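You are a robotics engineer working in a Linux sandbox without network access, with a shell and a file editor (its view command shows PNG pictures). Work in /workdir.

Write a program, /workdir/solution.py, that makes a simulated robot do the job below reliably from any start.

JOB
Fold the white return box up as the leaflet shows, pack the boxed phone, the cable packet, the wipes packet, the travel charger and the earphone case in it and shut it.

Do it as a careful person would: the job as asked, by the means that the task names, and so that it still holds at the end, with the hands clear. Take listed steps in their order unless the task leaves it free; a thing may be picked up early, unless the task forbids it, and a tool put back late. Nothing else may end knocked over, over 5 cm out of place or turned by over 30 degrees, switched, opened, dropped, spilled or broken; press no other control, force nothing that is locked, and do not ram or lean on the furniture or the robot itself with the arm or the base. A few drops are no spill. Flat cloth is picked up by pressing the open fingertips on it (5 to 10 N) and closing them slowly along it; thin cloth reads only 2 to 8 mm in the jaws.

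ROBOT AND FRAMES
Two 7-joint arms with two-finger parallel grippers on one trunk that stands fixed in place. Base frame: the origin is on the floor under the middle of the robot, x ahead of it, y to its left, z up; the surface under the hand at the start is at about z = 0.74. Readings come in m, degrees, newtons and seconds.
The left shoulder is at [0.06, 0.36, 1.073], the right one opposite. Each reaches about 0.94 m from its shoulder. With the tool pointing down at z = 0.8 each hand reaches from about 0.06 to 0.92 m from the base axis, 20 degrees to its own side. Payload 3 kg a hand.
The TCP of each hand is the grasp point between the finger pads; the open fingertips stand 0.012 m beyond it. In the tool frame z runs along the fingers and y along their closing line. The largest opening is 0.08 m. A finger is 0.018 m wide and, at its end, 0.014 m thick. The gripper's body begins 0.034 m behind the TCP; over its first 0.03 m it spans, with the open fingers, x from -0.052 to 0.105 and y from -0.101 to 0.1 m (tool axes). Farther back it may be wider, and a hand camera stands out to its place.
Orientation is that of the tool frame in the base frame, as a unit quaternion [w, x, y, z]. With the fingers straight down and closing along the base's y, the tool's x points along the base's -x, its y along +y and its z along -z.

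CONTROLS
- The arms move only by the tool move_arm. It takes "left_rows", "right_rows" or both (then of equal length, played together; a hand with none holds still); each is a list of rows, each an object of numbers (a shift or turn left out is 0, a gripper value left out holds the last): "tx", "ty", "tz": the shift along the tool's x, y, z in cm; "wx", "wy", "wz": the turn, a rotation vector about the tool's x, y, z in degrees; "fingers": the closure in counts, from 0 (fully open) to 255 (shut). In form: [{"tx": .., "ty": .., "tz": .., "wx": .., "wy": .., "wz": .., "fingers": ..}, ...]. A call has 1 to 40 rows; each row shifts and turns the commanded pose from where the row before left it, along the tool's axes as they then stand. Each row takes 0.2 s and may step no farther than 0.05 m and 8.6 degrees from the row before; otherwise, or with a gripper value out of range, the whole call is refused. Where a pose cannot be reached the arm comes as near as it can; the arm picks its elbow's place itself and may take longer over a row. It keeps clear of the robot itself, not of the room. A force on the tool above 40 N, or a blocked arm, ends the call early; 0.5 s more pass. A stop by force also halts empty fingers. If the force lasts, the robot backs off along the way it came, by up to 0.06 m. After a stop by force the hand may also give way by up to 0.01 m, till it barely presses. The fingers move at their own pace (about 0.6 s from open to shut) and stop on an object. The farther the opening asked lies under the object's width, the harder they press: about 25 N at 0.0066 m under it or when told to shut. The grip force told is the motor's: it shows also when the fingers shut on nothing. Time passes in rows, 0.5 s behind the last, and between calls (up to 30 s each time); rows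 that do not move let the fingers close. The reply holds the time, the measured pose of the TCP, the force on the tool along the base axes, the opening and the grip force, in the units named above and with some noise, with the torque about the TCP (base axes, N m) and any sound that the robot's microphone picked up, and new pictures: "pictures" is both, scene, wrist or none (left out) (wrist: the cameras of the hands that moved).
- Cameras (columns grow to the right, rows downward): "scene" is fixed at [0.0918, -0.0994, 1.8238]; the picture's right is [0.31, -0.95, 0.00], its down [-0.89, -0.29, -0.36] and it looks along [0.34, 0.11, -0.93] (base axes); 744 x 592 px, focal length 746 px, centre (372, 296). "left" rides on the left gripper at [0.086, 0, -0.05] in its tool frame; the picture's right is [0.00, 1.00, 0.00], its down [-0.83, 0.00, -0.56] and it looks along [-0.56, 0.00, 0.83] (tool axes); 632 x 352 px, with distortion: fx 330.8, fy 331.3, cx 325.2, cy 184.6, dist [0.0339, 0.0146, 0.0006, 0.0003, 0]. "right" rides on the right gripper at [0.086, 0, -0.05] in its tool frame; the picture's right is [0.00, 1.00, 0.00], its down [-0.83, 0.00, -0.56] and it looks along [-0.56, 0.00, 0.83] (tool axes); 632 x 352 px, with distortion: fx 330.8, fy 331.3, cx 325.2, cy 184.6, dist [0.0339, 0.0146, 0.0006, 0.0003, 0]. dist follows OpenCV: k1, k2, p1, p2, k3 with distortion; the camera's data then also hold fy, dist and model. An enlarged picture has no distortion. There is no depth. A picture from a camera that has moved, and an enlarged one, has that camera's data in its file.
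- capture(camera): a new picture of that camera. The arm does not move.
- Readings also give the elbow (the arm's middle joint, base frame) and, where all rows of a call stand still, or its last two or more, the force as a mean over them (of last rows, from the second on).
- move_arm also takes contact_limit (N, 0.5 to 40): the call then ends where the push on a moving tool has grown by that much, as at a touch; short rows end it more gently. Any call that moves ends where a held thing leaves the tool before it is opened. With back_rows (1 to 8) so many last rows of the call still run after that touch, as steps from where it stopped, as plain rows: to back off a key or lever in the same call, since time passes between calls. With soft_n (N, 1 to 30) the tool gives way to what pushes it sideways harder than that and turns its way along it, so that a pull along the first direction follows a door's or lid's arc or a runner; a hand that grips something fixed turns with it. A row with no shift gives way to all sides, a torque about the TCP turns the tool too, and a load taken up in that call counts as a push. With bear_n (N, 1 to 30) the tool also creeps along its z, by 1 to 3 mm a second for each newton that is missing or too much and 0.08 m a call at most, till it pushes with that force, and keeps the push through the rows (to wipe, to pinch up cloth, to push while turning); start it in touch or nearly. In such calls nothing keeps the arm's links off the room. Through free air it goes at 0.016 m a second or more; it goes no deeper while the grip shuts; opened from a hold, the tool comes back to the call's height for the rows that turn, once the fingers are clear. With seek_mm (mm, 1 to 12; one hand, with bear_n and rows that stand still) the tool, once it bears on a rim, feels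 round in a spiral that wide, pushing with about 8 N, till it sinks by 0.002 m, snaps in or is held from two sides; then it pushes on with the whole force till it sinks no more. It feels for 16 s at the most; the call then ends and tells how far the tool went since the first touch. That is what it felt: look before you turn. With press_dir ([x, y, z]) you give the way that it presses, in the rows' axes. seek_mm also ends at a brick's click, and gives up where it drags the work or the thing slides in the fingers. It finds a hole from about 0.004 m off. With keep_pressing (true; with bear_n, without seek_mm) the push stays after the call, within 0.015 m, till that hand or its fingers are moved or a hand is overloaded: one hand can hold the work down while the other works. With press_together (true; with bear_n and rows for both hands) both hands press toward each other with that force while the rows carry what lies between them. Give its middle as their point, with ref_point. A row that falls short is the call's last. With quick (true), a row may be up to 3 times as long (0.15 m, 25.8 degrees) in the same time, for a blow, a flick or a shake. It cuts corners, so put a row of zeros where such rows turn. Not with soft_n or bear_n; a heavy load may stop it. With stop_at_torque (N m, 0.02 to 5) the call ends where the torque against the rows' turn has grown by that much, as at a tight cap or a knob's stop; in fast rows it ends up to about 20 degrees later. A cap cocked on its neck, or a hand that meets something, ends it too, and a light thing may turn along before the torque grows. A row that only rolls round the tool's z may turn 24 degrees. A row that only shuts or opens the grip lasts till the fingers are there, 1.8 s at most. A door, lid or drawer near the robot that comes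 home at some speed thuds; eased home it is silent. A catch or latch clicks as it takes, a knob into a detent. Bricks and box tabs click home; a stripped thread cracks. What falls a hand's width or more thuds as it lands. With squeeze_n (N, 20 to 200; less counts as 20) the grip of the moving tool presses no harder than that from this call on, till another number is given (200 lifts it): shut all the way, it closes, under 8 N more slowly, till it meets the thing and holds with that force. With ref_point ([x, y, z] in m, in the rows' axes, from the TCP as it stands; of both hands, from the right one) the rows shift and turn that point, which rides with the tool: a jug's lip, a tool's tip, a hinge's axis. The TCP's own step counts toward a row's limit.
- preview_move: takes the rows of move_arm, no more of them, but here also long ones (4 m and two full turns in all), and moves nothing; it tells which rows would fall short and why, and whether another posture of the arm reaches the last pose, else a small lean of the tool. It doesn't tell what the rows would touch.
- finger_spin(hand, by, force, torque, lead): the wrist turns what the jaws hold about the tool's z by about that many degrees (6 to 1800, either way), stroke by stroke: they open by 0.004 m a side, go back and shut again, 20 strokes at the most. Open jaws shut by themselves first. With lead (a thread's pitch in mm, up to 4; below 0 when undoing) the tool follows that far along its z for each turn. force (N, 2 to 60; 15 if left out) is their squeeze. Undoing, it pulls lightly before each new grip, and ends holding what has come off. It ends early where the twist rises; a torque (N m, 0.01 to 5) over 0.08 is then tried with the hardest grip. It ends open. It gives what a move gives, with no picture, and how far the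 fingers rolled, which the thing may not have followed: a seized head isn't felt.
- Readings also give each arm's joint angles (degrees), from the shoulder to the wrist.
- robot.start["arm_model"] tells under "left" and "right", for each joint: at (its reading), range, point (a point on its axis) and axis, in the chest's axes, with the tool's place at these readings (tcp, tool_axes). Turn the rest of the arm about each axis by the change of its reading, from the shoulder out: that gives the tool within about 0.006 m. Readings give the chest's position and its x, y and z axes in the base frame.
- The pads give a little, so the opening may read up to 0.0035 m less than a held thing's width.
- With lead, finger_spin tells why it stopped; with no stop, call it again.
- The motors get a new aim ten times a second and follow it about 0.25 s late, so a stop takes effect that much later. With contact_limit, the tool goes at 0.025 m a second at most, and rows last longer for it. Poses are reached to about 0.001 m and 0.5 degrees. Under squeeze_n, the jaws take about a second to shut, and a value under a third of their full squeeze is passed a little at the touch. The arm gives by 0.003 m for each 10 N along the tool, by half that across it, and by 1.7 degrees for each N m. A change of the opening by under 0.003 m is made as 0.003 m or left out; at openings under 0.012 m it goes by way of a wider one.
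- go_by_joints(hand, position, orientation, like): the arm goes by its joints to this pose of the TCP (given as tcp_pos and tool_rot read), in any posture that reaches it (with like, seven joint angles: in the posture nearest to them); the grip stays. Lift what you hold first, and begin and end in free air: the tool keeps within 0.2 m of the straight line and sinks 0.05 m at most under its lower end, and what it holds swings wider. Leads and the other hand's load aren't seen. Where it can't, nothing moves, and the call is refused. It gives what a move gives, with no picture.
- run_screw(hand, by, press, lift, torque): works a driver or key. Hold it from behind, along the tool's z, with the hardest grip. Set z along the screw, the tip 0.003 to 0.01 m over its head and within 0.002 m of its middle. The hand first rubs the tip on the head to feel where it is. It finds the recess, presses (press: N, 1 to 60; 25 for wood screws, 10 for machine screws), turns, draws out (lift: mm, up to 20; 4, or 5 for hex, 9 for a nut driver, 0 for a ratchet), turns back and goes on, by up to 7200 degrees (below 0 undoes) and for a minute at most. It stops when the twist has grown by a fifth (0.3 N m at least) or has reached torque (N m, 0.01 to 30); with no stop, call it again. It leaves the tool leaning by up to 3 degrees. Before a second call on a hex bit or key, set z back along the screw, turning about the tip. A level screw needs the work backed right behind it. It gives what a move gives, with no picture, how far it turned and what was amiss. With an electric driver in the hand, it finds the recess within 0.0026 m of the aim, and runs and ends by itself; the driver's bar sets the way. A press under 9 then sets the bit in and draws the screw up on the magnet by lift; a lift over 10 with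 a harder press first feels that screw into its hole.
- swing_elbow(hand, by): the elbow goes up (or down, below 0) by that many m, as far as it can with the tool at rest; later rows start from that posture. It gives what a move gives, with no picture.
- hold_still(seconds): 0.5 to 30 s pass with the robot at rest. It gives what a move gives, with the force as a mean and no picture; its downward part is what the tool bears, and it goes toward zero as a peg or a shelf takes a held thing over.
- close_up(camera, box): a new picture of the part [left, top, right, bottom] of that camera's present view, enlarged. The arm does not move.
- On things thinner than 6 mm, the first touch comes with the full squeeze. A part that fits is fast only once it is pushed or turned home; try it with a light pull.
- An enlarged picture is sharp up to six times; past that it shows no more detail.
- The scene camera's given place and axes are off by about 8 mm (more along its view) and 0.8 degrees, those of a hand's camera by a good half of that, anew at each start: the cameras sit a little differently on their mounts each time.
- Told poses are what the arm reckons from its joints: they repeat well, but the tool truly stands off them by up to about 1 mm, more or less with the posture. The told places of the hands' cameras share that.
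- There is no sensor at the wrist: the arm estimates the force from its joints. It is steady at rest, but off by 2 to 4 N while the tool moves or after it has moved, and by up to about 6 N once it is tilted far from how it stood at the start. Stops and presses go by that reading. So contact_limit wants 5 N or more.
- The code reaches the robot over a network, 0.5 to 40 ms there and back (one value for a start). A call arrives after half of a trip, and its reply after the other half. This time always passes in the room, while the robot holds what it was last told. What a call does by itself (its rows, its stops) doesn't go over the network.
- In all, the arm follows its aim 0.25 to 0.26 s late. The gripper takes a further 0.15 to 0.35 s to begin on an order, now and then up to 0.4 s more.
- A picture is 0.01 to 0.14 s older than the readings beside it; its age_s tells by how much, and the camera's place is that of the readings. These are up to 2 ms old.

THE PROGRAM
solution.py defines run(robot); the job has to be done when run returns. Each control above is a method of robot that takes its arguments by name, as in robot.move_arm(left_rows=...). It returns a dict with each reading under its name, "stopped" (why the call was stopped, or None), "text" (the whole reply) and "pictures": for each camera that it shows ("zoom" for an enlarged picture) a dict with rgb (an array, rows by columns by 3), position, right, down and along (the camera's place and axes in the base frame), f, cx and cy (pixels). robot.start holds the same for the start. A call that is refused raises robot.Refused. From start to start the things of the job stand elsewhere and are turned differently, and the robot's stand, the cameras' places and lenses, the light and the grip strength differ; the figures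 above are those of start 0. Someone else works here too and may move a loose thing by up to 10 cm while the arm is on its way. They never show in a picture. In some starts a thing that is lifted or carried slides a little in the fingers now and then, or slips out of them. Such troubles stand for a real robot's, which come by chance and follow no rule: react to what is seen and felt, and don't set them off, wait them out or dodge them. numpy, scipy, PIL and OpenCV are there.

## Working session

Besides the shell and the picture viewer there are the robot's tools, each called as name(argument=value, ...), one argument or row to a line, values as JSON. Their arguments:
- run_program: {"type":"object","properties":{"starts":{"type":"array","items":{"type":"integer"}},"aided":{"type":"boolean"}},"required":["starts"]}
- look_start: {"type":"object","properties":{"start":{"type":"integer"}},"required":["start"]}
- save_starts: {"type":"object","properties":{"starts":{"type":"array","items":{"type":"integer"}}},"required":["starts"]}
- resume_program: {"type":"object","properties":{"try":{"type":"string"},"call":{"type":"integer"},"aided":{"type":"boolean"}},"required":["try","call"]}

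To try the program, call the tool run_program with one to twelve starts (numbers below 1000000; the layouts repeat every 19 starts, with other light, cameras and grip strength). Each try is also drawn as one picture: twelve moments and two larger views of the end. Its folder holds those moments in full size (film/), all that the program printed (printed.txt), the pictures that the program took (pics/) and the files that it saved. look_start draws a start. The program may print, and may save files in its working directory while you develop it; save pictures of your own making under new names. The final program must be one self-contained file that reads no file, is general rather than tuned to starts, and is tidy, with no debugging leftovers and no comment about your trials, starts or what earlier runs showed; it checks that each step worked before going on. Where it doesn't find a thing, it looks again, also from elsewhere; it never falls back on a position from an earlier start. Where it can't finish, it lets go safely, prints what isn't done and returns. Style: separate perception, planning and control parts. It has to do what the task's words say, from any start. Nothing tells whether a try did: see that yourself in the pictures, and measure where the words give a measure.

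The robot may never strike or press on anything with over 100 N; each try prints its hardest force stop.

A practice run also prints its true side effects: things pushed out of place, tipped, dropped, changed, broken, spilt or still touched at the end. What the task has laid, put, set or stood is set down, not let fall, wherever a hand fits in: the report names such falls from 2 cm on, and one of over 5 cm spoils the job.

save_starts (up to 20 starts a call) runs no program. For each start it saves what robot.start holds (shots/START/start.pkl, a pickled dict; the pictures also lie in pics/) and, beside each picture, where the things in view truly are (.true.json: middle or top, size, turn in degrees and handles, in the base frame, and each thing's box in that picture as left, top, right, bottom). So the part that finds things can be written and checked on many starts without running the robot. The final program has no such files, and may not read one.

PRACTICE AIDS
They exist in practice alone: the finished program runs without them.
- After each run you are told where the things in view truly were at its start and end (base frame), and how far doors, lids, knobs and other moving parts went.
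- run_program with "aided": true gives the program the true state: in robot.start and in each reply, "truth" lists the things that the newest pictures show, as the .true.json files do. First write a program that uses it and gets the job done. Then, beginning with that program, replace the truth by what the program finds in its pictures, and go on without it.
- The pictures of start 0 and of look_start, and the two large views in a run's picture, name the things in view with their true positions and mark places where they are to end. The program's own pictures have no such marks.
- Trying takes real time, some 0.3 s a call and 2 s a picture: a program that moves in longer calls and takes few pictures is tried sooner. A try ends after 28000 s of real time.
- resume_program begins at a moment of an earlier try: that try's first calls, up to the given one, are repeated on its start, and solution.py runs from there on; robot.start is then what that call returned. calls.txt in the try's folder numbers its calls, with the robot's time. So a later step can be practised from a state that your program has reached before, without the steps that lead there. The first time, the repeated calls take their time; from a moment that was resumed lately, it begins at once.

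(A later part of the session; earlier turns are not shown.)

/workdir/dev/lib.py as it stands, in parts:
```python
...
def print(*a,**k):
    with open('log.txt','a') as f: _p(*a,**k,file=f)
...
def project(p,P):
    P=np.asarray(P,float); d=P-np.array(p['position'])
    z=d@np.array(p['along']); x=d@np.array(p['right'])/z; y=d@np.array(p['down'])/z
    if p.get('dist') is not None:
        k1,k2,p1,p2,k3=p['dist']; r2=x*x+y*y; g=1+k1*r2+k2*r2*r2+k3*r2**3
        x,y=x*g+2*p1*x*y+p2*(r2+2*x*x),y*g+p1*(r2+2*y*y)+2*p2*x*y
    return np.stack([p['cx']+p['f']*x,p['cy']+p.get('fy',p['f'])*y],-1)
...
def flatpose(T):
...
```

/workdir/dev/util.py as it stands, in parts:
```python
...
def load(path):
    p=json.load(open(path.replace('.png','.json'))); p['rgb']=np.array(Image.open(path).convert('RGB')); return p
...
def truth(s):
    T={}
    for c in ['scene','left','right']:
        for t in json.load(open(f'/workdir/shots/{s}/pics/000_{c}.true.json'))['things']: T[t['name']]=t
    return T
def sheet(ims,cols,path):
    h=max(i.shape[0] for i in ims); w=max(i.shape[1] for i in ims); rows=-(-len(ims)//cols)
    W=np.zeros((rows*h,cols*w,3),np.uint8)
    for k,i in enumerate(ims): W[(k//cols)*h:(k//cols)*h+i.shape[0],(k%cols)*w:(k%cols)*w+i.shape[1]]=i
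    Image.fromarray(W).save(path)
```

```bash
cd /workdir; cat dev/lib.py
```

```text
import numpy as np, cv2, time
from scipy.spatial.transform import Rotation as Rot
np.set_printoptions(precision=4,suppress=True,linewidth=200)
_p=print
def print(*a,**k):
    with open('log.txt','a') as f: _p(*a,**k,file=f)
def rv(v): return Rot.from_rotvec(np.radians(np.asarray(v,float))).as_matrix()
def Rx(a): return rv([a,0,0])
def Ry(a): return rv([0,a,0])
def Rz(a): return rv([0,0,a])
def quat(q): return Rot.from_quat([q[1],q[2],q[3],q[0]]).as_matrix()
def toquat(R):
    q=Rot.from_matrix(R).as_quat(); return [float(q[3]),float(q[0]),float(q[1]),float(q[2])]
def logR(R): return np.degrees(Rot.from_matrix(R).as_rotvec())
DOWN=np.diag([-1.,1,-1])
def V(*a): return np.array(a,float)
def unit(v): v=np.asarray(v,float); return v/np.linalg.norm(v)
def axes(z,x):
    z=unit(z); x=np.asarray(x,float); x=unit(x-z*(x@z)); return np.column_stack([x,np.cross(z,x),z])
def counts(w): return int(round(255*(1-np.clip(w,0,0.08)/0.08)))
def split(h,R):
    z=R[:,2]; ax=np.cross(z,[0,0,-1]); n=np.linalg.norm(ax)
    U=R if n<1e-9 else rv(ax/n*np.degrees(np.arctan2(n,-z[2])))@R
    a=np.degrees(np.arctan2(U[1,0],U[0,0])); lo=80 if h=='right' else -80
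    a=(a-lo)%360+lo
    return a,Rz(-a)@R
JP=np.array([[.06,-.36,1.073],[.06,-.36,1.073],[.06,-.36,1.389],[.1425,-.36,1.389],[.06,-.36,1.773],[.06,-.36,1.773],[-.028,-.36,1.88]])
JA=np.array([[0,0,1],[0,1,0],[0,0,1],[0,1,0],[0,0,1],[0,1,0],[0,0,1.]])
TCP0=np.array([-.028,-.36,1.98])
LO=np.array([-164,-99,-164,6,-164,-33,-209.]); HI=np.array([164,99,164,174,164,179,119.])
MIR=np.diag([1.,-1,1])
def rot(a,t):
    K=np.array([[0,-a[2],a[1]],[a[2],0,-a[0]],[-a[1],a[0],0]]); return np.eye(3)+np.sin(t)*K+(1-np.cos(t))*K@K
def chain(q):
    R=np.eye(3); t=np.zeros(3); out=[]
    for p,a,x in zip(JP,JA,np.radians(q)):
        Q=rot(a,x); t=R@(p-Q@p)+t; R=R@Q; out.append((R,t))
    return out
def fk(h,q):
    R,t=chain(q)[-1]; p=R@TCP0+t
    return (p,R) if h=='right' else (MIR@p,MIR@R@MIR)
def swivel(q):
    C=chain(q); s=JP[0]; e=C[2][0]@JP[3]+C[2][1]; w=C[4][0]@JP[4]+C[4][1]
    u=(w-s)/np.linalg.norm(w-s); up=np.array([0,0,1.])-u*u[2]; up/=np.linalg.norm(up)
    return np.degrees(np.arctan2((e-s)@np.cross(u,up),(e-s)@up))
def elbow(h,q):
    C=chain(q); e=C[2][0]@JP[3]+C[2][1]; return e if h=='right' else MIR@e
def ik(h,p,R,sw,q0=None):
    if h=='left': p=MIR@p; R=MIR@R@MIR
    if q0 is None:
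        az=np.degrees(np.arctan2(p[1]+.36,p[0]-.06)); a=np.degrees(np.arctan2(-R[1,0],-R[0,0]))
        q0=[az-10,35,15,115,0,30,(az-a+225)%360-225]
    q=np.array(q0,float)
    for it in range(60):
        C=chain(q); Rn,t=C[-1]; pn=Rn@TCP0+t; s0=swivel(q)
        e=np.concatenate([p-pn,.3*Rot.from_matrix(R@Rn.T).as_rotvec(),[.2*np.radians(sw-s0)]])
        if np.abs(e).max()<2e-5: return q
        J=np.zeros((7,7))
        for i,(Ri,ti) in enumerate(C):
            a=Ri@JA[i]; J[:3,i]=np.cross(a,pn-Ri@JP[i]-ti); J[3:6,i]=.3*a
            if i<4: d=q.copy(); d[i]+=.01; J[6,i]=.2*(swivel(d)-s0)/.01
        d=J.T@np.linalg.solve(J@J.T+1e-4*np.eye(7),e); q+=np.degrees(d)*min(1,.4/np.abs(d).max())
    return None
# capsules: (link index, a, b, r) in the zero posture of the right arm
def Z(x,y,z): return np.array([.06+x,-.36+y,1.073+z])
CAPS=[('upper',2,Z(0,0,.09),Z(0,0,.25),.06),('elbow',3,Z(.0825,-.06,.316),Z(.0825,.06,.316),.06),('fore',4,Z(0,0,.39),Z(0,0,.49),.06),
 ('bar',4,Z(0,.08,.50),Z(0,.08,.66),.035),('l6',5,Z(0,-.01,.70),Z(0,.07,.70),.052),('l67',5,Z(0,0,.70),Z(-.088,0,.70),.05),('l7',5,Z(-.088,0,.655),Z(-.088,0,.775),.046),
 ('body',6,Z(-.088,-.08,.835),Z(-.088,.08,.835),.031),('body2',6,Z(-.088,-.085,.856),Z(-.088,.085,.856),.018),('cam',6,Z(-.088,0,.84),Z(0,0,.844),.02),('blk',6,Z(-.088,0,.843),Z(-.12,0,.843),.021)]
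def caps(h,q):
    C=chain(q); M=np.eye(3) if h=='right' else MIR
    return [(n,M@(C[i][0]@a+C[i][1]),M@(C[i][0]@b+C[i][1]),r) for n,i,a,b,r in CAPS]
def segd(a,b,c,d):
    u=b-a;v=d-c;w=a-c;A=u@u;B=u@v;C=v@v;D=u@w;E=v@w;n=A*C-B*B
    s=np.clip((B*E-C*D)/n,0,1) if n>1e-12 else 0; t=np.clip((B*s+E)/C,0,1); s=np.clip((B*t-D)/A,0,1)
    return np.linalg.norm(w+s*u-t*v)
def gap(ql,qr,skip=()):
    return min((segd(a,b,c,d)-r-s,n,m) for n,a,b,r in caps('left',ql) for m,c,d,s in caps('right',qr) if not(n in skip and m in skip))
def margin(q): return min((q-LO).min(),(HI-q).min())
KEYS={8:.4061,27:.6581,46:.4056,65:.4076,84:.4998,103:.6239}
def variant(robot):
    x=robot.start['left_tcp_pos'][0]
    return list(KEYS).index(min(KEYS,key=lambda k:abs(KEYS[k]-x)))
class Bot:
    def __init__(s,robot):
        s.r=robot; s.last=robot.start; s.cmd={}; s.n=0; s.T={}
        for h in('left','right'): s.sync(h)
        s.note(robot.start)
    def note(s,r):
        if 'left_tcp_pos' in r: s.last=r
        for t in r.get('truth') or []: s.T[t['name'].replace('white return box ','')]=t
    def meas(s,h): return V(*s.last[h+'_tcp_pos']),quat(s.last[h+'_tool_rot'])
    def force(s,h): return V(*s.last[h+'_ft_force'])
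    def sync(s,h): s.cmd[h]=s.meas(h)
    def plan(s,h,wps,step,turn):
        p,R=s.cmd[h]; out=[]
        for w in wps:
            p1=p if w[0] is None else np.asarray(w[0],float); R1=R if w[1] is None else w[1]
            f=w[2] if len(w)>2 else None
            h0,T0=split(h,R); h1,T1=split(h,R1); d=logR(T0.T@T1)
            n=max(1,int(np.ceil(max(np.linalg.norm(p1-p)/step,np.hypot(np.linalg.norm(d),h1-h0)/turn)-1e-6)))
            for k in range(1,n+1): out.append((p+(p1-p)*k/n,Rz(h0+(h1-h0)*k/n)@T0@rv(d*k/n),f))
            p,R=p1,R1
        return out
    def go(s,left=None,right=None,step=0.04,turn=8,say=None,**kw):
        P={h:s.plan(h,w,step,turn) for h,w in(('left',left),('right',right)) if w}
        n=max(len(v) for v in P.values())
        for v in P.values(): v+= [v[-1]]*(n-len(v))
        pics=kw.pop('pictures',None)
        for a in range(0,n,40):
            args={}
            for h,v in P.items():
                p,R=s.cmd[h]; rows=[]
                for p1,R1,f in v[a:a+40]:
                    t=R.T@(p1-p)*100; w=logR(R.T@R1)
                    row=dict(zip(('tx','ty','tz','wx','wy','wz'),map(float,(*t,*w))))
                    if f is not None: row['fingers']=counts(f)
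                    rows.append(row); p,R=p1,R1
                s.cmd[h]=(p,R); args[h+'_rows']=rows
            if pics and a+40>=n: args['pictures']=pics
            r=s.r.move_arm(**args,**kw); s.note(r); s.n+=1
            extra=[l for l in r['text'].split('\n') if not l.startswith(('t:','left_','right_','chest','left joints','right joints','stops so far'))]
            with open('trace.txt','a') as f:
                s.trace(f,P,kw,extra)
            if extra and 'as much as was asked' not in extra[0]: print(f"[{s.n}] t={r['t']}",*[e[:170] for e in extra])
            short=any('out of reach' in e for e in extra)
            if r['stopped'] or short:
                for h in P: s.sync(h)
                if short or 'passed its limit' in r['text']: raise RuntimeError('move failed')
                break
        return r
    def q(s,h): return V(*s.last[h+'_joint angles'])
    def trace(s,f,P,kw,extra):
        r=s.last; L=lambda v,n=0:' '.join('%.*f'%(n,x) for x in v); o=[]
        for h in('left','right'):
            p,R=s.meas(h); o.append('%s%s p %s e %s F %s w%.0f sw%.0f m%.0f'%(h[0],'*' if h in P else ' ',L(p*1000),L((p-s.cmd[h][0])*1000,1),L(s.force(h)),r[h+'_gripper_width']*1000,swivel(s.q(h)),margin(s.q(h))))
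        g=gap(s.q('left'),s.q('right'))
        _p(s.n,'%.1f'%r['t'],' | '.join(o),'| gap %.0f %s/%s'%(g[0]*1000,g[1],g[2]),kw or '',*[e[:40] if 'as much' in e else e for e in extra],file=f)
    def posture(s,h,sw,pose=None):
        p,R=pose or s.cmd[h]; q=ik(h,p,R,sw)
        if q is None or margin(q)<3: print('no posture',h,p,q); return
        r=s.r.go_by_joints(hand=h,position=[float(x) for x in p],orientation=toquat(R),like=[float(x) for x in q]); s.note(r); s.n+=1; s.cmd[h]=(p,R)
        with open('trace.txt','a') as f: s.trace(f,[h],'joints %d'%sw,[l for l in r['text'].split('\n') if not l.startswith(('t:','left_','right_','chest','left joints','right joints','stops so far'))])
    def shot(s,cam='scene',box=None):
        r=s.r.capture(camera=cam) if box is None else s.r.close_up(camera=cam,box=[int(b) for b in box]); s.note(r); s.n+=1
        return r['pictures'][cam if box is None else 'zoom']
    def zoom(s,P,half,cam='scene'):
        uv=project(s.r.start['pictures'].get('scene') if 'scene' in s.r.start.get('pictures',{}) else s.scene(),P)
        return s.shot(cam,[max(0,uv[0]-half),max(0,uv[1]-half*0.8),min(743,uv[0]+half),min(591,uv[1]+half*0.8)])
    def scene(s):
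        if not hasattr(s,'_sc'): s._sc=s.shot('scene')
        return s._sc
    def angles(s,say=''):
        A={k.replace('left','l').replace('right','r').replace(' wall','').replace('front ear','fe').replace('back ear','be').replace('lid ',''):t['now'] for k,t in s.T.items() if 'now' in t}
        if 'white return box' in s.T: t=s.T['white return box']; A.update(X=t['centre'][0]*1000,Y=t['centre'][1]*1000,Z=t['centre'][2]*1000,yaw=t['yaw'],tilt=t['tilt'])
        old=s.__dict__.setdefault('old',{}); ch={k:round(v,1) for k,v in A.items() if abs(v-old.get(k,0))>1.1}; old.update(ch)
        print(' ',say,ch)
def project(p,P):
    P=np.asarray(P,float); d=P-np.array(p['position'])
    z=d@np.array(p['along']); x=d@np.array(p['right'])/z; y=d@np.array(p['down'])/z
    if p.get('dist') is not None:
        k1,k2,p1,p2,k3=p['dist']; r2=x*x+y*y; g=1+k1*r2+k2*r2*r2+k3*r2**3
        x,y=x*g+2*p1*x*y+p2*(r2+2*x*x),y*g+p1*(r2+2*y*y)+2*p2*x*y
    return np.stack([p['cx']+p['f']*x,p['cy']+p.get('fy',p['f'])*y],-1)
PIV={'inner wall':(0,-.141),'wall top':(0,-.1345),'front wall':(0,-.0815),'back wall':(0,.0815),'lid':(0,.1345),'lid flap':(0,.288),
 'left side':(-.1015,0),'right side':(.1015,0),'left lid wing':(-.097,.2115),'right lid wing':(.097,.2115),
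 'left back ear':(-.1287,.078),'right back ear':(.1287,.078),'left front ear':(-.1287,-.078),'right front ear':(.1287,-.078)}
def flatpose(T):
    A=[(0,0)];B=[T['white return box']['centre'][:2]]
    for k,v in PIV.items():
        if k in T and (k in('front wall','back wall','left side','right side') or (T[k]['pivot'][2]<.743 and 'ear' not in k and T.get('back wall',{}).get('now',0)<3)): A.append(v); B.append(T[k]['pivot'][:2])
    A=np.array(A);B=np.array(B);a=A-A.mean(0);b=B-B.mean(0)
    th=np.arctan2((a[:,0]*b[:,1]-a[:,1]*b[:,0]).sum(),(a*b).sum()); R=Rz(np.degrees(th) if len(A)>2 else T['white return box']['yaw'])
    c=np.append(B.mean(0)-R[:2,:2]@A.mean(0),0.74)
    return c,R
```

```bash
cd /workdir; cat dev/steps.py; cat dev/mk.sh dev/last.sh; cat dev/sh.py; cat dev/dry.py
```

```text
UP=V(0,0,1); TIP=.0124
X=V(1,0,0); Y=V(0,1,0)
def cs(a): a=np.radians(a); return np.cos(a),np.sin(a)
def tool(cam,lean=None,deg=0):
    R=axes([0,0,-1],cam)
    return R if lean is None else rv(np.cross(UP,unit(lean))*deg)@R
class Job:
    def __init__(s,robot):
        s.b=Bot(robot); s.r=robot; s.locate()
        s.F,s.L=('left','right') if s.B[1,1]<0 else ('right','left'); s.far=1 if s.B[0,0]>0 else -1
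    def locate(s,cams=('scene',)):
        s.b.T={}
        for c in cams: s.b.shot(c)
        s.c,s.B=flatpose(s.b.T)
    def world(s,w): return (None if w[0] is None else s.c+s.B@w[0],None if w[1] is None else s.B@w[1],*w[2:])
    def at(s,h): p,R=s.b.cmd[h]; return s.B.T@(p-s.c),s.B.T@R
    def meas(s,h): p,R=s.b.meas(h); return s.B.T@(p-s.c),s.B.T@R
    def go(s,h,wps,h2=None,wps2=None,**k):
        a={h:[s.world(w) for w in wps]}
        if h2: a[h2]=[s.world(w) for w in wps2]
        return s.b.go(**a,**k)
    def look(s,say,h=None,cam=None):
        s.b.shot(cam or h or 'scene')
        if h: print(say,'t',s.b.last['t'],'p',np.round(s.meas(h)[0]*1000,1),'F',np.round(s.B.T@s.b.force(h),1),end='')
        else: print(say,end='')
        s.b.angles()
    def rise(s,h,z=.14):
        p,R=s.at(h); return (V(p[0],p[1],max(z,p[2])),None)
    def swing(s,h,poses,want=55):
        """go by joints to poses[0] with the widest elbow that suits all poses"""
        W=[s.world(p) for p in poses]
        for sw in range(want,-21,-5):
            qs=[ik(h,p,R,sw) for p,R in W]
            if all(q is not None and margin(q)>12 and min(min(a[1],b[1])-r for n,a,b,r in caps(h,q))>-.555 for q in qs): break
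        else: print('no swivel'); sw=10
        s.b.posture(h,sw,W[0])
    def hold(s,h,xy,R,N=27,w=.08,z=.003):
        C=np.array([R@V(a,b,TIP) for a in(-.009,.009) for b in(-w/2-.0135,w/2+.0135)]); c=C[C[:,2]<C[:,2].min()+1e-4].mean(0)
        p=V(xy[0],xy[1],z)-c
        s.go(h,[(V(p[0],p[1],max(s.at(h)[0][2],z+.04)),R,w),(p+UP*.02,R)]); s.go(h,[(p+UP*.005,R),(p+UP*.001,R)])
        f0=s.B.T@s.b.force(h); q=p-UP*.006
        s.go(h,[(q,R)],step=.0035); f=s.B.T@s.b.force(h)-f0
        q=q-UP*np.clip((N-f[2])/max(f[2],8)*.006,-.003,.007)+V(f[0],f[1],0)/4000; s.go(h,[(q,R)],step=.003)
        print('  hold',np.round(f,1),np.round(s.B.T@s.b.force(h)-f0,1),np.round((q-p)*1000,1))
    def up(s,h,z):
        p,R=s.meas(h); s.go(h,[(p+UP*.002,None),(V(p[0],p[1],z),None)])
    def wait(s,t): s.b.note(s.r.hold_still(seconds=t))
    def padpose(s,hinge,out,cam,d,z,lam=2.5,w=.08):
        R=tool(cam,out,lam); return hinge+out*d+UP*z-R[:,2]*TIP-rv(np.cross(UP,out)*lam)@out*w/2,R
    def lift(s,h,hinge,out,r,cam,top=52,leave=True,stay=1,lam1=12,N=18):
        pose=lambda d,z,lam=2.5:s.padpose(hinge,out,cam,d,z,lam)
        def pad():
            p,R=s.meas(h); q=p+R[:,2]*TIP+R[:,1]*np.sign(R[:,1]@out)*.04; return (q-hinge)@out,q[2]
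        s.go(h,[(*pose(r+.007,max(.05,s.at(h)[0][2]-TIP)),.08),pose(r+.007,.02)])
        s.go(h,[pose(r+.007,z) for z in(.008,.003,0,-.0015)]); z0=pad()[1]; f0=s.B.T@s.b.force(h)@out
        d=-.0025; s.go(h,[pose(r+d,z0-k) for d,k in((.003,.001),(.001,.0015),(-.001,.002),(d,.0025))])
        for i in range(4):
            e=pad()[0]; f=s.B.T@s.b.force(h)@out-f0; pre=e-r-d
            print('  z0 %.1f edge %.1f z %.1f f0 %.1f f %.1f pre %.1f'%(z0*1000,(e-r)*1000,pad()[1]*1000,f0,f,pre*1000))
            k=np.clip(f/max(pre,.0005),1800,7000); more=(N-f)/k
            if f>.6*N: break
            d-=min(more,.003); s.go(h,[pose(r+d,z0-.0025)])
        pre=np.clip(pre+more,.002,.011); e=np.clip(e,r-.005,r+.004)
        def arc(t,k,low,lam=2.5):
            c,n=cs(t); return pose(e-r+(r-k)*c,z0+(r-k)*n-low,lam)
        T=[np.degrees(z/r) for z in(0,.004,.008,.013,.018)]; T+=list(np.linspace(T[-1],top,6)[1:])
        s.go(h,[arc(t,pre*np.clip((55-t)/35,0,1),.0025+.004*min(t/45,1),2.5+lam1*np.clip((t-15)/45,0,1)) for t in T]+[(None,None)]*int(stay*5)); s.look('  top',h)
        s.go(h,[arc(t,-k,.006,2.5) for t,k in((top-12,0),(top/2,.003),(top/3,.007))]+([pose(r+.007,r*.5+.03,0)] if leave else [])); s.look('  rel',h)
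    def over(s,h,hinge,out,r,cam,t0,t1,stay=5):
        def arc(t):
            c,n=cs(t); rho=r-.011
            return s.padpose(hinge,out,cam,*((r*c+.0015,r*n-.0095) if t<=90 else (rho*c+.0015*n,.0015+rho*n-.0015*c)),0)
        a=arc(t0); s.go(h,[(V(*a[0][:2],max(s.at(h)[0][2],r+.03))+out*.006,a[1],.08),(a[0]+out*.006,None)])
        s.go(h,[arc(t) for t in np.linspace(t0,t1,12)]); s.wait(stay); s.look('  over',h)
        s.go(h,[arc(t) for t in np.linspace(t1,60,5)]+[(arc(60)[0]+UP*.04,None)]); s.look('  rel',h)
    def ear(s,h,sx,sy,e1=153,stay=5,z=.020,xh=.1025):
        R=tool(Y*sy); w=.054
        def corner(e,rho):
            c,n=cs(e); return V(xh,.078)+rho*V(-n,c)+.0015*V(c,n)
        def at(e,rho=.044):
            k=corner(e,rho); lam=11*np.clip((100-e)/40,0,1); Q=tool(Y*sy,X*sx,lam); c,n=cs(lam)
            return V(sx*(k[0]+.0135*(1-np.clip((e-80)/20,0,1))),sy*(k[1]+.009),z)+V(sx*c,0,-n)*w/2-Q[:,2]*TIP,Q
        k=corner(e1,.044); out=xh+.001; end=V(sx*(k[0]+out)/2,sy*(k[1]+.009),z+TIP)
        a,Q=at(-15,.036); a=a+X*sx*.012
        s.go(h,[(V(*a[:2],.085),Q,w),(a,Q)])
        s.go(h,[at(e,.036+.008*np.clip(e/60,0,1)) for e in np.linspace(-5,115,11)]+[(end,R)],step=.01)
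        s.go(h,[(None,None,out-k[0])]); s.wait(stay); s.look('  ear',h)
        s.go(h,[(None,None,w)])
        s.go(h,[at(e) for e in np.linspace(115,70,4)]+[(at(70)[0]+UP*.06,R)]); s.look('  rel',h)
    def resumed(s,h):
        p,R=s.at(h); s.go(h,[(p+UP*.03,None)]); s.b.sync(h)
    def sides(s):
        F,L=s.F,s.L
        s.swing(F,[(V(-s.far*.1,-.14,.14),tool(-Y))])
        s.swing(L,[(V(0,.04,.1),tool(Y,Y,25)),(V(0,0,.02),tool(Y,Y,25))])
        s.hold(L,(0,0),tool(Y,Y,25))
        for k in (-s.far,s.far):
            print('SIDE',k); s.go(F,[(V(k*.12,-.1,.09),tool(-Y))])
            s.lift(F,V(k*.1015,-.065,0),k*X,.053,-Y); s.go(F,[(s.at(F)[0]-Y*.035,None)])
        s.up(L,.04); s.locate()
        s.hold(L,(0,.165),tool(Y,Y,15))
        for k in (s.far,-s.far):
            print('OVER',k); s.over(F,V(k*.1015,.02,0),k*X,.053,-Y,30,132)
        for k in (-s.far,s.far):
            print('EAR',k); s.ear(F,k,-1)
        s.look('end')
    def finger(s,y,z,w,cam): return V(0,y-w/2,z+TIP),tool(cam),w
    def front(s):
        F,L=s.F,s.L; near=-s.far*X
        s.up(L,.04); s.go(F,[(V(0,-.17,.12),tool(near))]); s.locate()
        s.hold(L,(0,.04),tool(Y,Y,25))
        H=V(0,-.138,0); r=.055
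        print('FRONT'); s.lift(F,H,-Y,r,near,leave=False)
        def arc(t,w=.08):
            c,n=cs(t); return (*s.padpose(H,-Y,near,r*c+.0015,max(r*n-.017,.002),2.5,w),w)
        s.go(F,[s.padpose(H,-Y,near,r+.006,.002)]+[arc(t) for t in np.linspace(10,85,8)]); s.look('  stand',F)
        s.go(F,[arc(85,w) for w in (.07,.06,.05,.04,.03,.02)]+[(V(0,-.139,.036+TIP),tool(near),.012)])
        s.go(F,[(None,None,0)],squeeze_n=30); s.look('  pinch',F); print(s.b.last[F+'_gripper_width'],s.b.last[F+'_finger_force'])
        def carry(t):
            c,n=cs(t); return V(0,-.0815-.053*c-.0045*cs(t)[0],.053*n+.036+.002*n+TIP),tool(near)
        s.go(F,[carry(t) for t in np.linspace(0,45,6)]); s.look('  45',F)
        s.go(F,[carry(t) for t in np.linspace(45,88,6)]); s.look('  88',F)
        s.wait(3); s.go(F,[carry(75),carry(60),(None,None,.05)]); s.up(F,.15); s.look('  free',F)
        s.up(L,.04); s.hold(L,(0,.165),tool(Y,Y,15))
    def roll(s):
        F=s.F; near=-s.far*X; f=lambda y,z,w:s.finger(y,z,w,near)
        def raised(t):
            c,n=cs(t); return -.0815-.1115*c-.0015*n-.0155,max(.0015+.1115*n-.016,.014)
        def rolled(t,phi,h2=10):
            c,n=cs(t); y=-.0815-.053*cs(phi)[0]-.0065*cs(phi+h2)[0]-.0015*c; z=.0015+.053*cs(phi)[1]+.0065*cs(phi+h2)[1]+.0015*n
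            if t<=90: rho=.036+.007*t/90; return y+rho*n-.0135,z+rho*c
            rho=.0295+.0115*min((t-90)/50,1); return y+rho*n,z+rho*c
        def look(say):
            s.b.T={}; s.b.shot('scene'); s.look(say,F)
        y,z=raised(35); s.go(F,[f(y-.006,.13,0),f(y-.006,z,0)])
        s.go(F,[f(*raised(t),0) for t in np.linspace(35,75,5)])
        s.go(F,[f(*rolled(t,phi),w) for t,phi,w in((15,72,.02),(30,80,.044),(45,85,.044),(60,87,.044))]); look('  60')
        s.go(F,[f(*rolled(t,88,15),.044) for t in (70,80,90)]); look('  90')
        s.go(F,[f(*rolled(t,88,h),.044) for t,h in ((100,20),(110,25),(120,30))]); look('  120')
        s.go(F,[f(*rolled(t,phi,h),w) for t,phi,h,w in ((130,88,40,.04),(140,88,50,.034))]); look('  140')
        s.go(F,[f(*rolled(t,phi,h),w) for t,phi,h,w in ((150,88,60,.028),(165,89,70,.02))]); look('  165')
        s.go(F,[f(-.0783,.016,0)]+[(None,None)]*4,squeeze_n=35); s.look('  pinch',F); print(s.b.last[F+'_gripper_width'],s.b.last[F+'_finger_force'])
        s.go(F,[(None,None,.04)]); s.look('  open',F)
        s.up(F,.12); s.look('  up',F); s.look('end')
    def overside(s,h,hinge,out,r,t0,t1,stay=5,w=.04):
        R=tool(out)
        def arc(t):
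            c,n=cs(t); rho=r-.011
            d,z=(r*c+.0015,r*n-.0095) if t<=90 else (rho*c+.0015*n,.0015+rho*n-.0015*c)
            return hinge+out*(d+.009)+UP*(max(z,.004)+TIP),R
        a=arc(t0); s.go(h,[(V(*a[0][:2],max(s.at(h)[0][2],r+.03))+out*.008,a[1],w),(a[0]+out*.008,None)])
        s.go(h,[arc(t) for t in np.linspace(t0,t1,12)]); s.wait(stay); s.look('  over',h)
        s.go(h,[arc(t) for t in np.linspace(t1,60,5)]+[(arc(60)[0]+UP*.04,None)]); s.look('  rel',h)
    def backears(s):
        F,L=s.F,s.L
        for k in (-s.far,s.far):
            print('BACK EAR',k); s.ear(L,k,1)
    def lidparts(s):
        F,L=s.F,s.L; near=-s.far*X
        s.swing(L,[(V(0,.29,.14),tool(Y)),(V(.12,.25,.03),tool(Y)),(V(-.12,.25,.03),tool(Y)),(V(0,.34,.03),tool(Y))])
        s.up(F,.12); s.locate()
        s.go(F,[(V(0,.0,.14),tool(-Y,-Y,25),.08)]); s.swing(F,[(V(0,.10,.14),tool(-Y,-Y,25)),(V(0,.14,.02),tool(-Y,-Y,25))])
        s.hold(F,(0,.139),tool(-Y,-Y,25))
        for k in (-s.far,s.far):
            print('WING',k); s.go(L,[(V(k*.11,.24,.09),tool(Y))])
            s.lift(L,V(k*.097,.206,0),k*X,.0455,Y); s.go(L,[(s.at(L)[0]+Y*.03,None)])
            s.over(L,V(k*.097,.235,0),k*X,.0455,Y,25,152)
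        print('FLAP'); s.go(L,[(V(0,.3,.12),None),(V(0,.3,.12),tool(near))])
        s.lift(L,V(0,.288,0),Y,.045,near); s.go(L,[(V(0,.32,.1),None),(V(0,.34,.1),tool(Y))])
        s.overside(L,V(0,.288,0),Y,.045,25,156)
        s.up(F,.05); s.go(F,[(V(0,.05,.13),None)]); s.look('end')
    def tipat(s,y,z,R,x=0):
        """pose with the fingertips' edge that faces the box at (y, z)"""
        return V(x,y,z)-R@V(-.009,0,TIP),R
    def raiselid(s,top=58):
        F,L=s.F,s.L; near=-s.far*X; H=V(0,.0815,.0015)
        def arc(t):
            return H+Rx(t)@V(0,.2065,.036),Rx(min(t,50))@tool(near)
        s.swing(L,[(V(0,.288,.11),tool(near)),arc(0),arc(30),arc(top),(V(0,.33,.06),tool(Y,Y,12))])
        s.hold(F,(0,-.080),tool(-Y,-Y,20),25,z=.056)
        s.go(L,[(V(0,.288,.07),None,.03),arc(0)]); s.go(L,[(None,None,0)],squeeze_n=30); s.wait(.5); print(s.b.last[L+'_gripper_width'])
        s.go(L,[arc(t) for t in np.linspace(0,top,10)]); s.wait(4); s.look('  top',L,'scene')
        s.go(L,[arc(t) for t in np.linspace(top,28,5)]); s.go(L,[(None,None,.04)]); p,R=s.at(L); s.go(L,[(p-R[:,2]*.04+UP*.03,None)]); s.look('  rel',L,'scene')
        s.go(L,[(V(0,.31,.2),tool(Y,Y,12),.06),(V(0,.31,.07),None)])
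    def standlid(s,top=90):
        L=s.L; r=.208; H=.0815
        def arc(t):
            c,n=cs(t); lam=25-13*np.clip((t-30)/40,0,1); R=tool(Y,Y,lam); u=.02
            return s.tipat(H+r*c+.0015*n-u*cs(lam)[1],r*n-u*cs(lam)[0],R)
        R=tool(Y,Y,25)
        s.go(L,[s.tipat(.305,.08,R),s.tipat(.305,.028,R),s.tipat(.285,.028,R)]+[arc(t) for t in np.linspace(14,top,14)]); s.look('  top',L,'scene')
    def shut(s):
        F,L=s.F,s.L; R=tool(Y,Y,12); r=.208; H=.0815
        def down(f,rho=.115):
            c,n=cs(f); return s.tipat(H-rho*n+.0015*c,.0545+rho*c+.0015*n,tool(Y,Y,12*np.clip((80-f)/40,0,1)))
        s.go(L,[down(f) for f in np.linspace(0,55,9)]); s.look('  55',L,'scene')
        s.tuck()
    def tuck(s):
        F,L=s.F,s.L; H=.0815; Q=tool(-Y,-Y,35)
        def down(f,rho=.115):
            c,n=cs(f); return s.tipat(H-rho*n+.0015*c,.0545+rho*c+.0015*n,tool(Y,Y,12*np.clip((80-f)/40,0,1)))
        def face(f,d):
            c,n=cs(f); return s.tipat(H-(.155-d)*n-.026*c,.0545+(.155-d)*c-.026*n,Q)
        s.go(F,[(s.at(F)[0]+V(0,-.015,.005),Q,.06),face(56,-.015),face(56,0)])
        fs=np.linspace(56,75.5,9)
        s.go(F,[face(f,.009*min((f-54)/10,1)) for f in fs],L,[down(f) for f in fs]); s.look('  75',L,'scene')
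        s.go(F,[(s.at(F)[0]+V(0,-.008,0),None),(s.at(F)[0]+V(0,-.04,.01),None)],L,[down(77),down(79)]); s.look('  79',L,'scene')
        for f in (83,87,90,91.5): s.go(L,[down(f)],step=.004); s.look('  %d'%f,L,'scene')
        s.wait(10); s.up(L,.15); s.look('  up',L,'scene'); s.wait(5); s.look('end')
#!/bin/bash
cat /workdir/dev/lib.py /workdir/dev/steps.py - > /workdir/solution.py
python3 -m py_compile /workdir/solution.py
#!/bin/bash
# last.sh [n] : logs of the newest run
n=$(ls runs | sort | tail -1 | cut -d_ -f1)
for d in runs/${n}_*; do echo "== $d"; sed "s/'//g" $d/log.txt 2>/dev/null | cut -c1-${1:-250}; tail -5 $d/printed.txt | cut -c1-300; done
#!/usr/bin/env python3
# contact sheet: sh.py RUN [cols] [scale] [pattern...]
import sys,glob,os; sys.path.insert(0,'/workdir/dev')
from util import *
run=sys.argv[1]
d=sorted(glob.glob(f'/workdir/runs/{run}*'))[-1] if run!='last' else sorted(glob.glob('/workdir/runs/*'),key=os.path.getmtime)[-1]
cols=int(sys.argv[2]) if len(sys.argv)>2 else 3; sc=float(sys.argv[3]) if len(sys.argv)>3 else 1
pats=sys.argv[4:] or ['*']
fs=sorted(set(f for p in pats for f in glob.glob(f'{d}/pics/{p}.png')))
if pats==['*']: fs=[f for f in fs if not os.path.basename(f).startswith('000')]
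ims=[]
for f in fs:
    im=np.array(Image.open(f).convert('RGB')); im=cv2.resize(im,None,fx=sc,fy=sc,interpolation=cv2.INTER_AREA)
    cv2.putText(im,os.path.basename(f)[:-4],(3,14),0,0.5,(255,255,0),1); ims.append(im)
sheet(ims,cols,'/workdir/pics/s.png'); print(d,len(ims))
#!/usr/bin/env python3
"""kinematic dry run of solution.py: dry.py START [trace file to take the last poses from]"""
import sys,os,pickle,json,runpy,numpy as np
sys.path.insert(0,'/workdir/dev')
from kin import *
from util import truth
st=int(sys.argv[1]); S=pickle.load(open(f'/workdir/shots/{st}/start.pkl','rb')); T=list(truth(st).values())
quat=lambda q:Rot.from_quat([q[1],q[2],q[3],q[0]]).as_matrix()
class Fake:
    class Refused(Exception): pass
    def __init__(s):
        s.q={h:np.array(S[h+'_joint angles']) for h in('left','right')}; s.cmd={h:fk(h,s.q[h]) for h in s.q}; s.w={h:.08 for h in s.q}; s.t=0; s.n=0
        if len(sys.argv)>2:
            l=[x for x in open(sys.argv[2]).read().split('\n') if x][-1]; Q=json.loads(l)
            s.q={h:np.array(Q[h]) for h in s.q}; s.cmd={h:fk(h,s.q[h]) for h in s.q}
        s.start=s.reply(); s.start['pictures']=S['pictures']; s.start['arm_model']=S['arm_model']
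    def reply(s):
        r={'t':s.t,'stopped':None,'text':'','truth':T,'pictures':{k:S['pictures']['scene'] for k in('scene','left','right','zoom')}}
        for h in s.q:
            p,R=s.cmd[h]; q=Rot.from_matrix(R).as_quat(); p=p.copy(); p[2]=max(p[2],.754)
            r.update({h+'_tcp_pos':p,h+'_tool_rot':[q[3],*q[:3]],h+'_ft_force':[0,0,3000*(p[2]-s.cmd[h][0][2])],h+'_ft_torque':[0,0,0],h+'_gripper_width':s.w[h],h+'_finger_force':0,h+'_joint angles':s.q[h]})
        return r
    def check(s,bad):
        g=gap(s.q['left'],s.q['right']); big=gap(s.q['left'],s.q['right'],('body','body2','cam','blk'))
        if g[0]<.01: bad['gap']=min(bad.get('gap',(1,)),(round(g[0],3),)+g[1:])
        if big[0]<.025: bad['arm']=min(bad.get('arm',(1,)),(round(big[0],3),)+big[1:])
        for h in s.q:
            if margin(s.q[h])<8: bad[h+' limit']=s.q[h].round()
        y=min(min(a[1],b[1])-r for n,a,b,r in caps('right',s.q['right']))
        if y<-.575: bad['wall']=round(y,3)
    def move_arm(s,left_rows=None,right_rows=None,**k):
        s.n+=1; bad={}; rows={h:v for h,v in(('left',left_rows),('right',right_rows)) if v}
        for i in range(max(map(len,rows.values()))):
            for h,v in rows.items():
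                r=v[i]; p,R=s.cmd[h]; g=lambda *k:np.array([r.get(x,0) for x in k])
                s.cmd[h]=(p+R@g('tx','ty','tz')/100,R@Rot.from_rotvec(np.radians(g('wx','wy','wz'))).as_matrix())
                if 'fingers' in r: s.w[h]=.08*(1-r['fingers']/255)
                q=ik(h,*s.cmd[h],swivel(s.q[h]),s.q[h])
                if q is None: bad[h+' no ik']=s.cmd[h][0].round(3)
                else: s.q[h]=q
            s.check(bad); s.t+=.2
        s.t+=.5
        if bad: s.say(bad)
        return s.reply()
    def say(s,bad):
        import traceback; print(s.n,'>'.join(f'{f.name}:{f.lineno}' for f in traceback.extract_stack() if 'solution' in f.filename and f.name not in('go','run')),bad)
    def go_by_joints(s,hand,position,orientation,like):
        s.n+=1; bad={}; q0=s.q[hand]
        for f in np.linspace(0,1,12): s.q[hand]=q0+(np.array(like)-q0)*f; s.check(bad)
        s.cmd[hand]=(np.array(position),quat(orientation)); s.t+=3
        if bad: s.say(bad)
        return s.reply()
    def capture(s,**k): s.n+=1; return s.reply()
    def close_up(s,**k): s.n+=1; return s.reply()
    def hold_still(s,seconds): s.n+=1; s.t+=seconds; return s.reply()
os.makedirs('/tmp/dry',exist_ok=True); os.chdir('/tmp/dry'); f=Fake()
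for x in('log.txt','trace.txt'):
    if os.path.exists(x): os.remove(x)
runpy.run_path('/workdir/solution.py')['run'](f); print('dry end t=%.0f calls=%d'%(f.t,f.n))
```

View /workdir/pics/leaf.png

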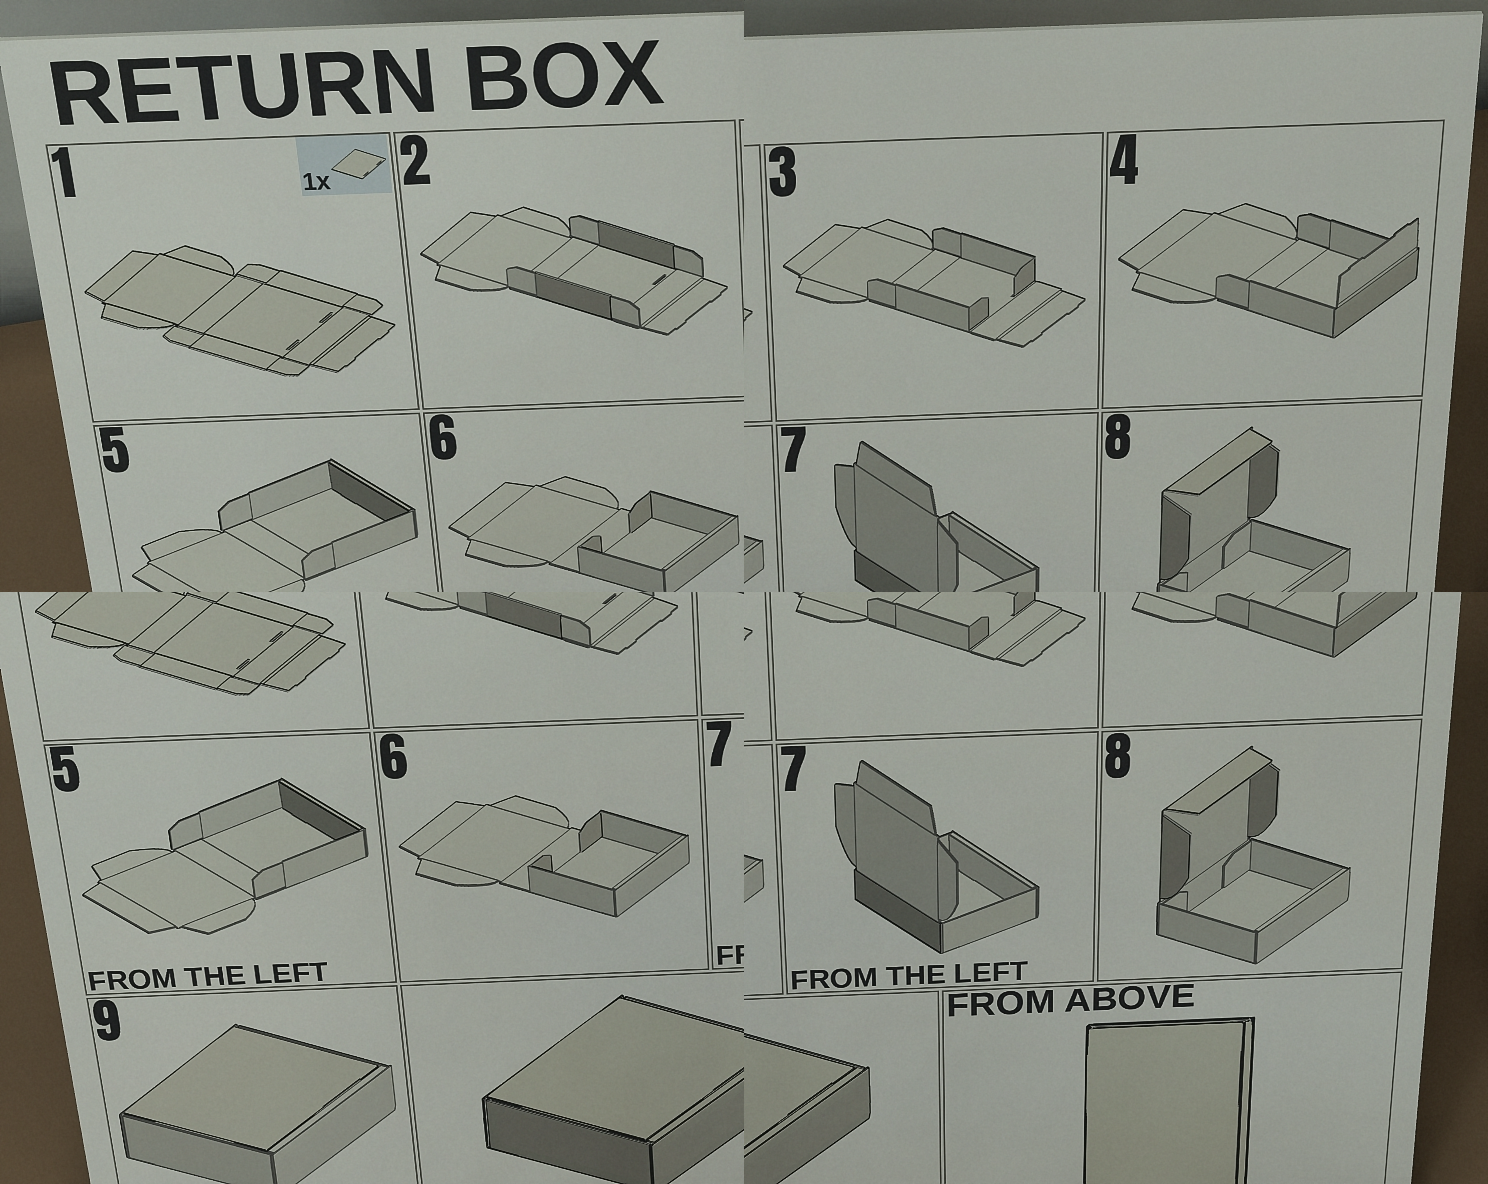

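```bash
cd /workdir; ls runs | tail -12; cat runs/043_start8/log.txt | cut -c1-250; ls runs/043_start8 runs/043_start8/pics | head -60; cat dev/util.py; python3 -c "
import json
T=json.load(open('shots/8/pics/000_scene.true.json'))
for t in (T if isinstance(T,list) else T.get('things',T)): print(json.dumps(t)[:330])
"
```

```text
033_start8
034_start8
035_start8
036_start8
037_start8
038_start8
039_start8
040_start8
041_start8
042_start8
043_start8
044_start8
  75 t 352.9 p [ -0.4 -19.8  98. ] F [-0.8 -0.   2.2]   {'wall top': 87.0, 'lid': 74.5, 'front': 89.5, 'inner': 92.2, 'flap': 105.5, 'r wing': 87.6, 'l wing': 87.7, 'back': 90.3, 'r side': 89.1, 'X': 504.0, 'Y': -12.0, 'Z': 741.0, 'yaw': 177.0}
  79 t 354.6 p [ -0.4 -21.8  91.4] F [-0.5 -1.9  0.6]   {'lid': 78.2, 'flap': 97.0}
  83 t 355.7 p [ -0.5 -22.8  83.5] F [-0.6 -1.   2.1]   {'lid': 82.3, 'flap': 95.6}
  87 t 357.6 p [  0.1 -24.6  75.2] F [-2.2 -0.9  1.4]   {'lid': 86.1, 'flap': 93.5}
  90 t 358.6 p [  0.  -24.9  69.1] F [-0.3 -2.3  0.8]   {'lid': 89.2, 'flap': 91.0}
  91 t 359.3 p [ -0.1 -24.9  66.6] F [-2.  -1.2  3.7]   {'lid': 90.7, 'flap': 89.8}
  up t 371.1 p [  0.9 -24.8 150.4] F [-0.6 -0.4  0.6]   {'lid': 62.6, 'back': 83.2}
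end   {}
runs/043_start8:
calls.txt
film
film.png
log.txt
pics
printed.txt
solution.py
trace.txt

runs/043_start8/pics:
308_scene.json
308_scene.png
312_scene.json
312_scene.png
314_scene.json
314_scene.png
316_scene.json
316_scene.png
318_scene.json
318_scene.png
320_scene.json
320_scene.png
322_scene.json
322_scene.png
325_scene.json
325_scene.png
327_scene.json
327_scene.png
import json,pickle,numpy as np,cv2
from PIL import Image
def load(path):
    p=json.load(open(path.replace('.png','.json'))); p['rgb']=np.array(Image.open(path).convert('RGB')); return p
def project(p,P):
    P=np.asarray(P,float); d=P-np.array(p['position'])
    z=d@np.array(p['along']); x=d@np.array(p['right'])/z; y=d@np.array(p['down'])/z
    if p.get('dist') is not None:
        k1,k2,p1,p2,k3=p['dist']; r2=x*x+y*y; g=1+k1*r2+k2*r2*r2+k3*r2**3
        x,y=x*g+2*p1*x*y+p2*(r2+2*x*x),y*g+p1*(r2+2*y*y)+2*p2*x*y
    return np.stack([p['cx']+p['f']*x,p['cy']+p.get('fy',p['f'])*y],-1)
def topview(p,z=0.74,xr=(0.15,1.15),yr=(-0.85,0.65),res=0.002):
    xs=np.arange(xr[1],xr[0],-res); ys=np.arange(yr[1],yr[0],-res)
    X,Y=np.meshgrid(xs,ys,indexing='ij')
    uv=project(p,np.stack([X,Y,np.full_like(X,z)],-1)).astype(np.float32)
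    return cv2.remap(p['rgb'],uv[...,0]-0.5,uv[...,1]-0.5,cv2.INTER_LINEAR)
def truth(s):
    T={}
    for c in ['scene','left','right']:
        for t in json.load(open(f'/workdir/shots/{s}/pics/000_{c}.true.json'))['things']: T[t['name']]=t
    return T
def sheet(ims,cols,path):
    h=max(i.shape[0] for i in ims); w=max(i.shape[1] for i in ims); rows=-(-len(ims)//cols)
    W=np.zeros((rows*h,cols*w,3),np.uint8)
    for k,i in enumerate(ims): W[(k//cols)*h:(k//cols)*h+i.shape[0],(k%cols)*w:(k%cols)*w+i.shape[1]]=i
    Image.fromarray(W).save(path)
{"name": "white return box", "centre": [0.502, -0.014, 0.741], "size": [0.203, 0.163, 0.003], "yaw": 177.0, "tilt": 0, "foot_top_z": [0.74, 0.743], "box": [318, 258, 449, 385]}
{"name": "boxed phone", "centre": [0.452, 0.429, 0.748], "size": [0.132, 0.058, 0.017], "yaw": -30.0, "tilt": 0, "foot_top_z": [0.74, 0.757], "box": [94, 242, 162, 306]}
{"name": "white return box inside", "top": [0.502, -0.015, 0.743], "size": [0.176, 0.126], "yaw": 177.0}
{"name": "cable packet", "centre": [0.37, 0.25, 0.75], "size": [0.08, 0.034, 0.02], "yaw": -161.0, "tilt": 0, "foot_top_z": [0.74, 0.76]}
{"name": "wipes packet", "centre": [0.507, -0.411, 0.749], "size": [0.055, 0.04, 0.018], "yaw": -101.0, "tilt": 0, "foot_top_z": [0.74, 0.758]}
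{"name": "travel charger", "centre": [0.595, -0.471, 0.751], "size": [0.046, 0.034, 0.022], "yaw": -32.0, "tilt": 0, "foot_top_z": [0.74, 0.762]}
{"name": "earphone case", "centre": [0.358, -0.402, 0.751], "size": [0.054, 0.042, 0.022], "yaw": -89.0, "tilt": 0, "foot_top_z": [0.74, 0.762], "box": [578, 447, 616, 480]}
{"name": "white return box lid flap", "centre": [0.484, -0.323, 0.741], "handles": [[0.483, -0.338, 0.741]], "moves": "turns", "axis": [-1.0, 0.06, 0.0], "pivot": [0.485, -0.301, 0.741], "now": 0.0, "shut_open": [90.0, 0.0], "box": [533, 322, 586, 426]}
{"name": "white return box lid", "centre": [0.49, -0.225, 0.741], "moves": "turns", "axis": [-1.0, 0.06, 0.0], "pivot": [0.494, -0.148, 0.741], "now": 0.0, "shut_open": [90.0, 0.0], "box": [442, 290, 564, 427]}
{"name": "white return box left lid wing", "centre": [0.607, -0.235, 0.741], "handles": [[0.623, -0.248, 0.741]], "moves": "turns", "axis": [-0.06, -1.0, 0.0], "pivot": [0.587, -0.23, 0.741], "now": 0.0, "shut_open": [90.0, 0.0], "box": [481, 278, 560, 318]}
{"name": "white return box right front ear", "centre": [0.381, 0.101, 0.741], "handles": [[0.386, 0.123, 0.741]], "moves": "turns", "axis": [1.0, -0.06, 0.0], "pivot": [0.378, 0.072, 0.741], "now": -0.0, "shut_open": [90.0, 0.0], "box": [278, 344, 320, 380]}
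{"name": "white return box right side", "centre": [0.374, -0.006, 0.741], "moves": "turns", "axis": [0.06, 1.0, 0.0], "pivot": [0.401, -0.008, 0.741], "now": 0.0, "shut_open": [90.0, 0.0], "box": [308, 352, 408, 414]}
{"name": "white return box front wall", "centre": [0.509, 0.094, 0.741], "moves": "turns", "axis": [1.0, -0.06, 0.0], "pivot": [0.507, 0.068, 0.741], "now": -0.0, "shut_open": [90.0, 0.0], "box": [292, 282, 342, 352]}
{"name": "white return box wall top", "centre": [0.51, 0.124, 0.741], "moves": "turns", "axis": [1.0, -0.06, 0.0], "pivot": [0.51, 0.121, 0.741], "now": -0.0, "shut_open": [90.0, 0.0], "box": [307, 281, 315, 300]}
{"name": "white return box inner wall", "centre": [0.512, 0.153, 0.741], "handles": [[0.513, 0.172, 0.741]], "moves": "turns", "axis": [1.0, -0.06, 0.0], "pivot": [0.511, 0.127, 0.741], "now": -0.0, "shut_open": [90.0, 0.0], "box": [298, 277, 312, 291]}
{"name": "white return box right lid wing", "centre": [0.372, -0.221, 0.741], "handles": [[0.355, -0.233, 0.741]], "moves": "turns", "axis": [0.06, 1.0, 0.0], "pivot": [0.393, -0.219, 0.741], "now": 0.0, "shut_open": [90.0, 0.0], "box": [445, 395, 528, 447]}
```

```bash
cd /workdir; cat > /tmp/rect2.py <<'E'
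import sys,glob; sys.path.insert(0,'dev')
from util import *
from lib import flatpose
best=[]
for s in list(range(19))+[27,46,65,84,103]:
    T={k.replace('white return box ',''):v for k,v in truth(s).items()}
    if 'white return box' not in T: continue
    c,B=flatpose(T)
    for cam in('left','right'):
        p=load(f'shots/{s}/pics/000_{cam}.png')
        for k in(-1,1):
            P=c+np.array([[k*.09,.12,.003],[k*.15,.12,.003],[k*.15,.335,.003],[k*.08,.335,.003]])@B.T
            uv=project(p,P); z=(P-p['position'])@np.array(p['along'])
            if (uv>2).all() and (uv[:,0]<630).all() and (uv[:,1]<350).all() and (z>0).all(): best.append((-cv2.contourArea(uv.astype(np.float32)),s,cam,k,c,B))
best.sort(key=lambda t:t[0]); ims=[]
for a,s,cam,k,c,B in best[:3]:
    print(a,s,cam,k)
    p=load(f'shots/{s}/pics/000_{cam}.png')
    xs=np.arange(.06,.17,.00025); ys=np.arange(.06,.345,.00025)
    Y,X=np.meshgrid(ys,xs)
    uv=project(p,c+np.stack([k*X,Y,0*X+.003],-1)@B.T).astype(np.float32)
    im=cv2.remap(p['rgb'],uv[...,0]-.5,uv[...,1]-.5,cv2.INTER_CUBIC)
    for y in range(60,345,10):
        for x in range(60,170,10): cv2.circle(im,((y-60)*4,(x-60)*4),1,(255,0,0),-1)
        if y%20==0: cv2.putText(im,str(y),((y-60)*4-12,12),0,.4,(0,0,255),1)
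    ims.append(im)
sheet(ims,1,'pics/s.png')
E
python3 /tmp/rect2.py
```

```text
-19728.25850836048 1 right 1
-13682.877620948973 2 left 1
-12956.347836242989 65 right -1
```

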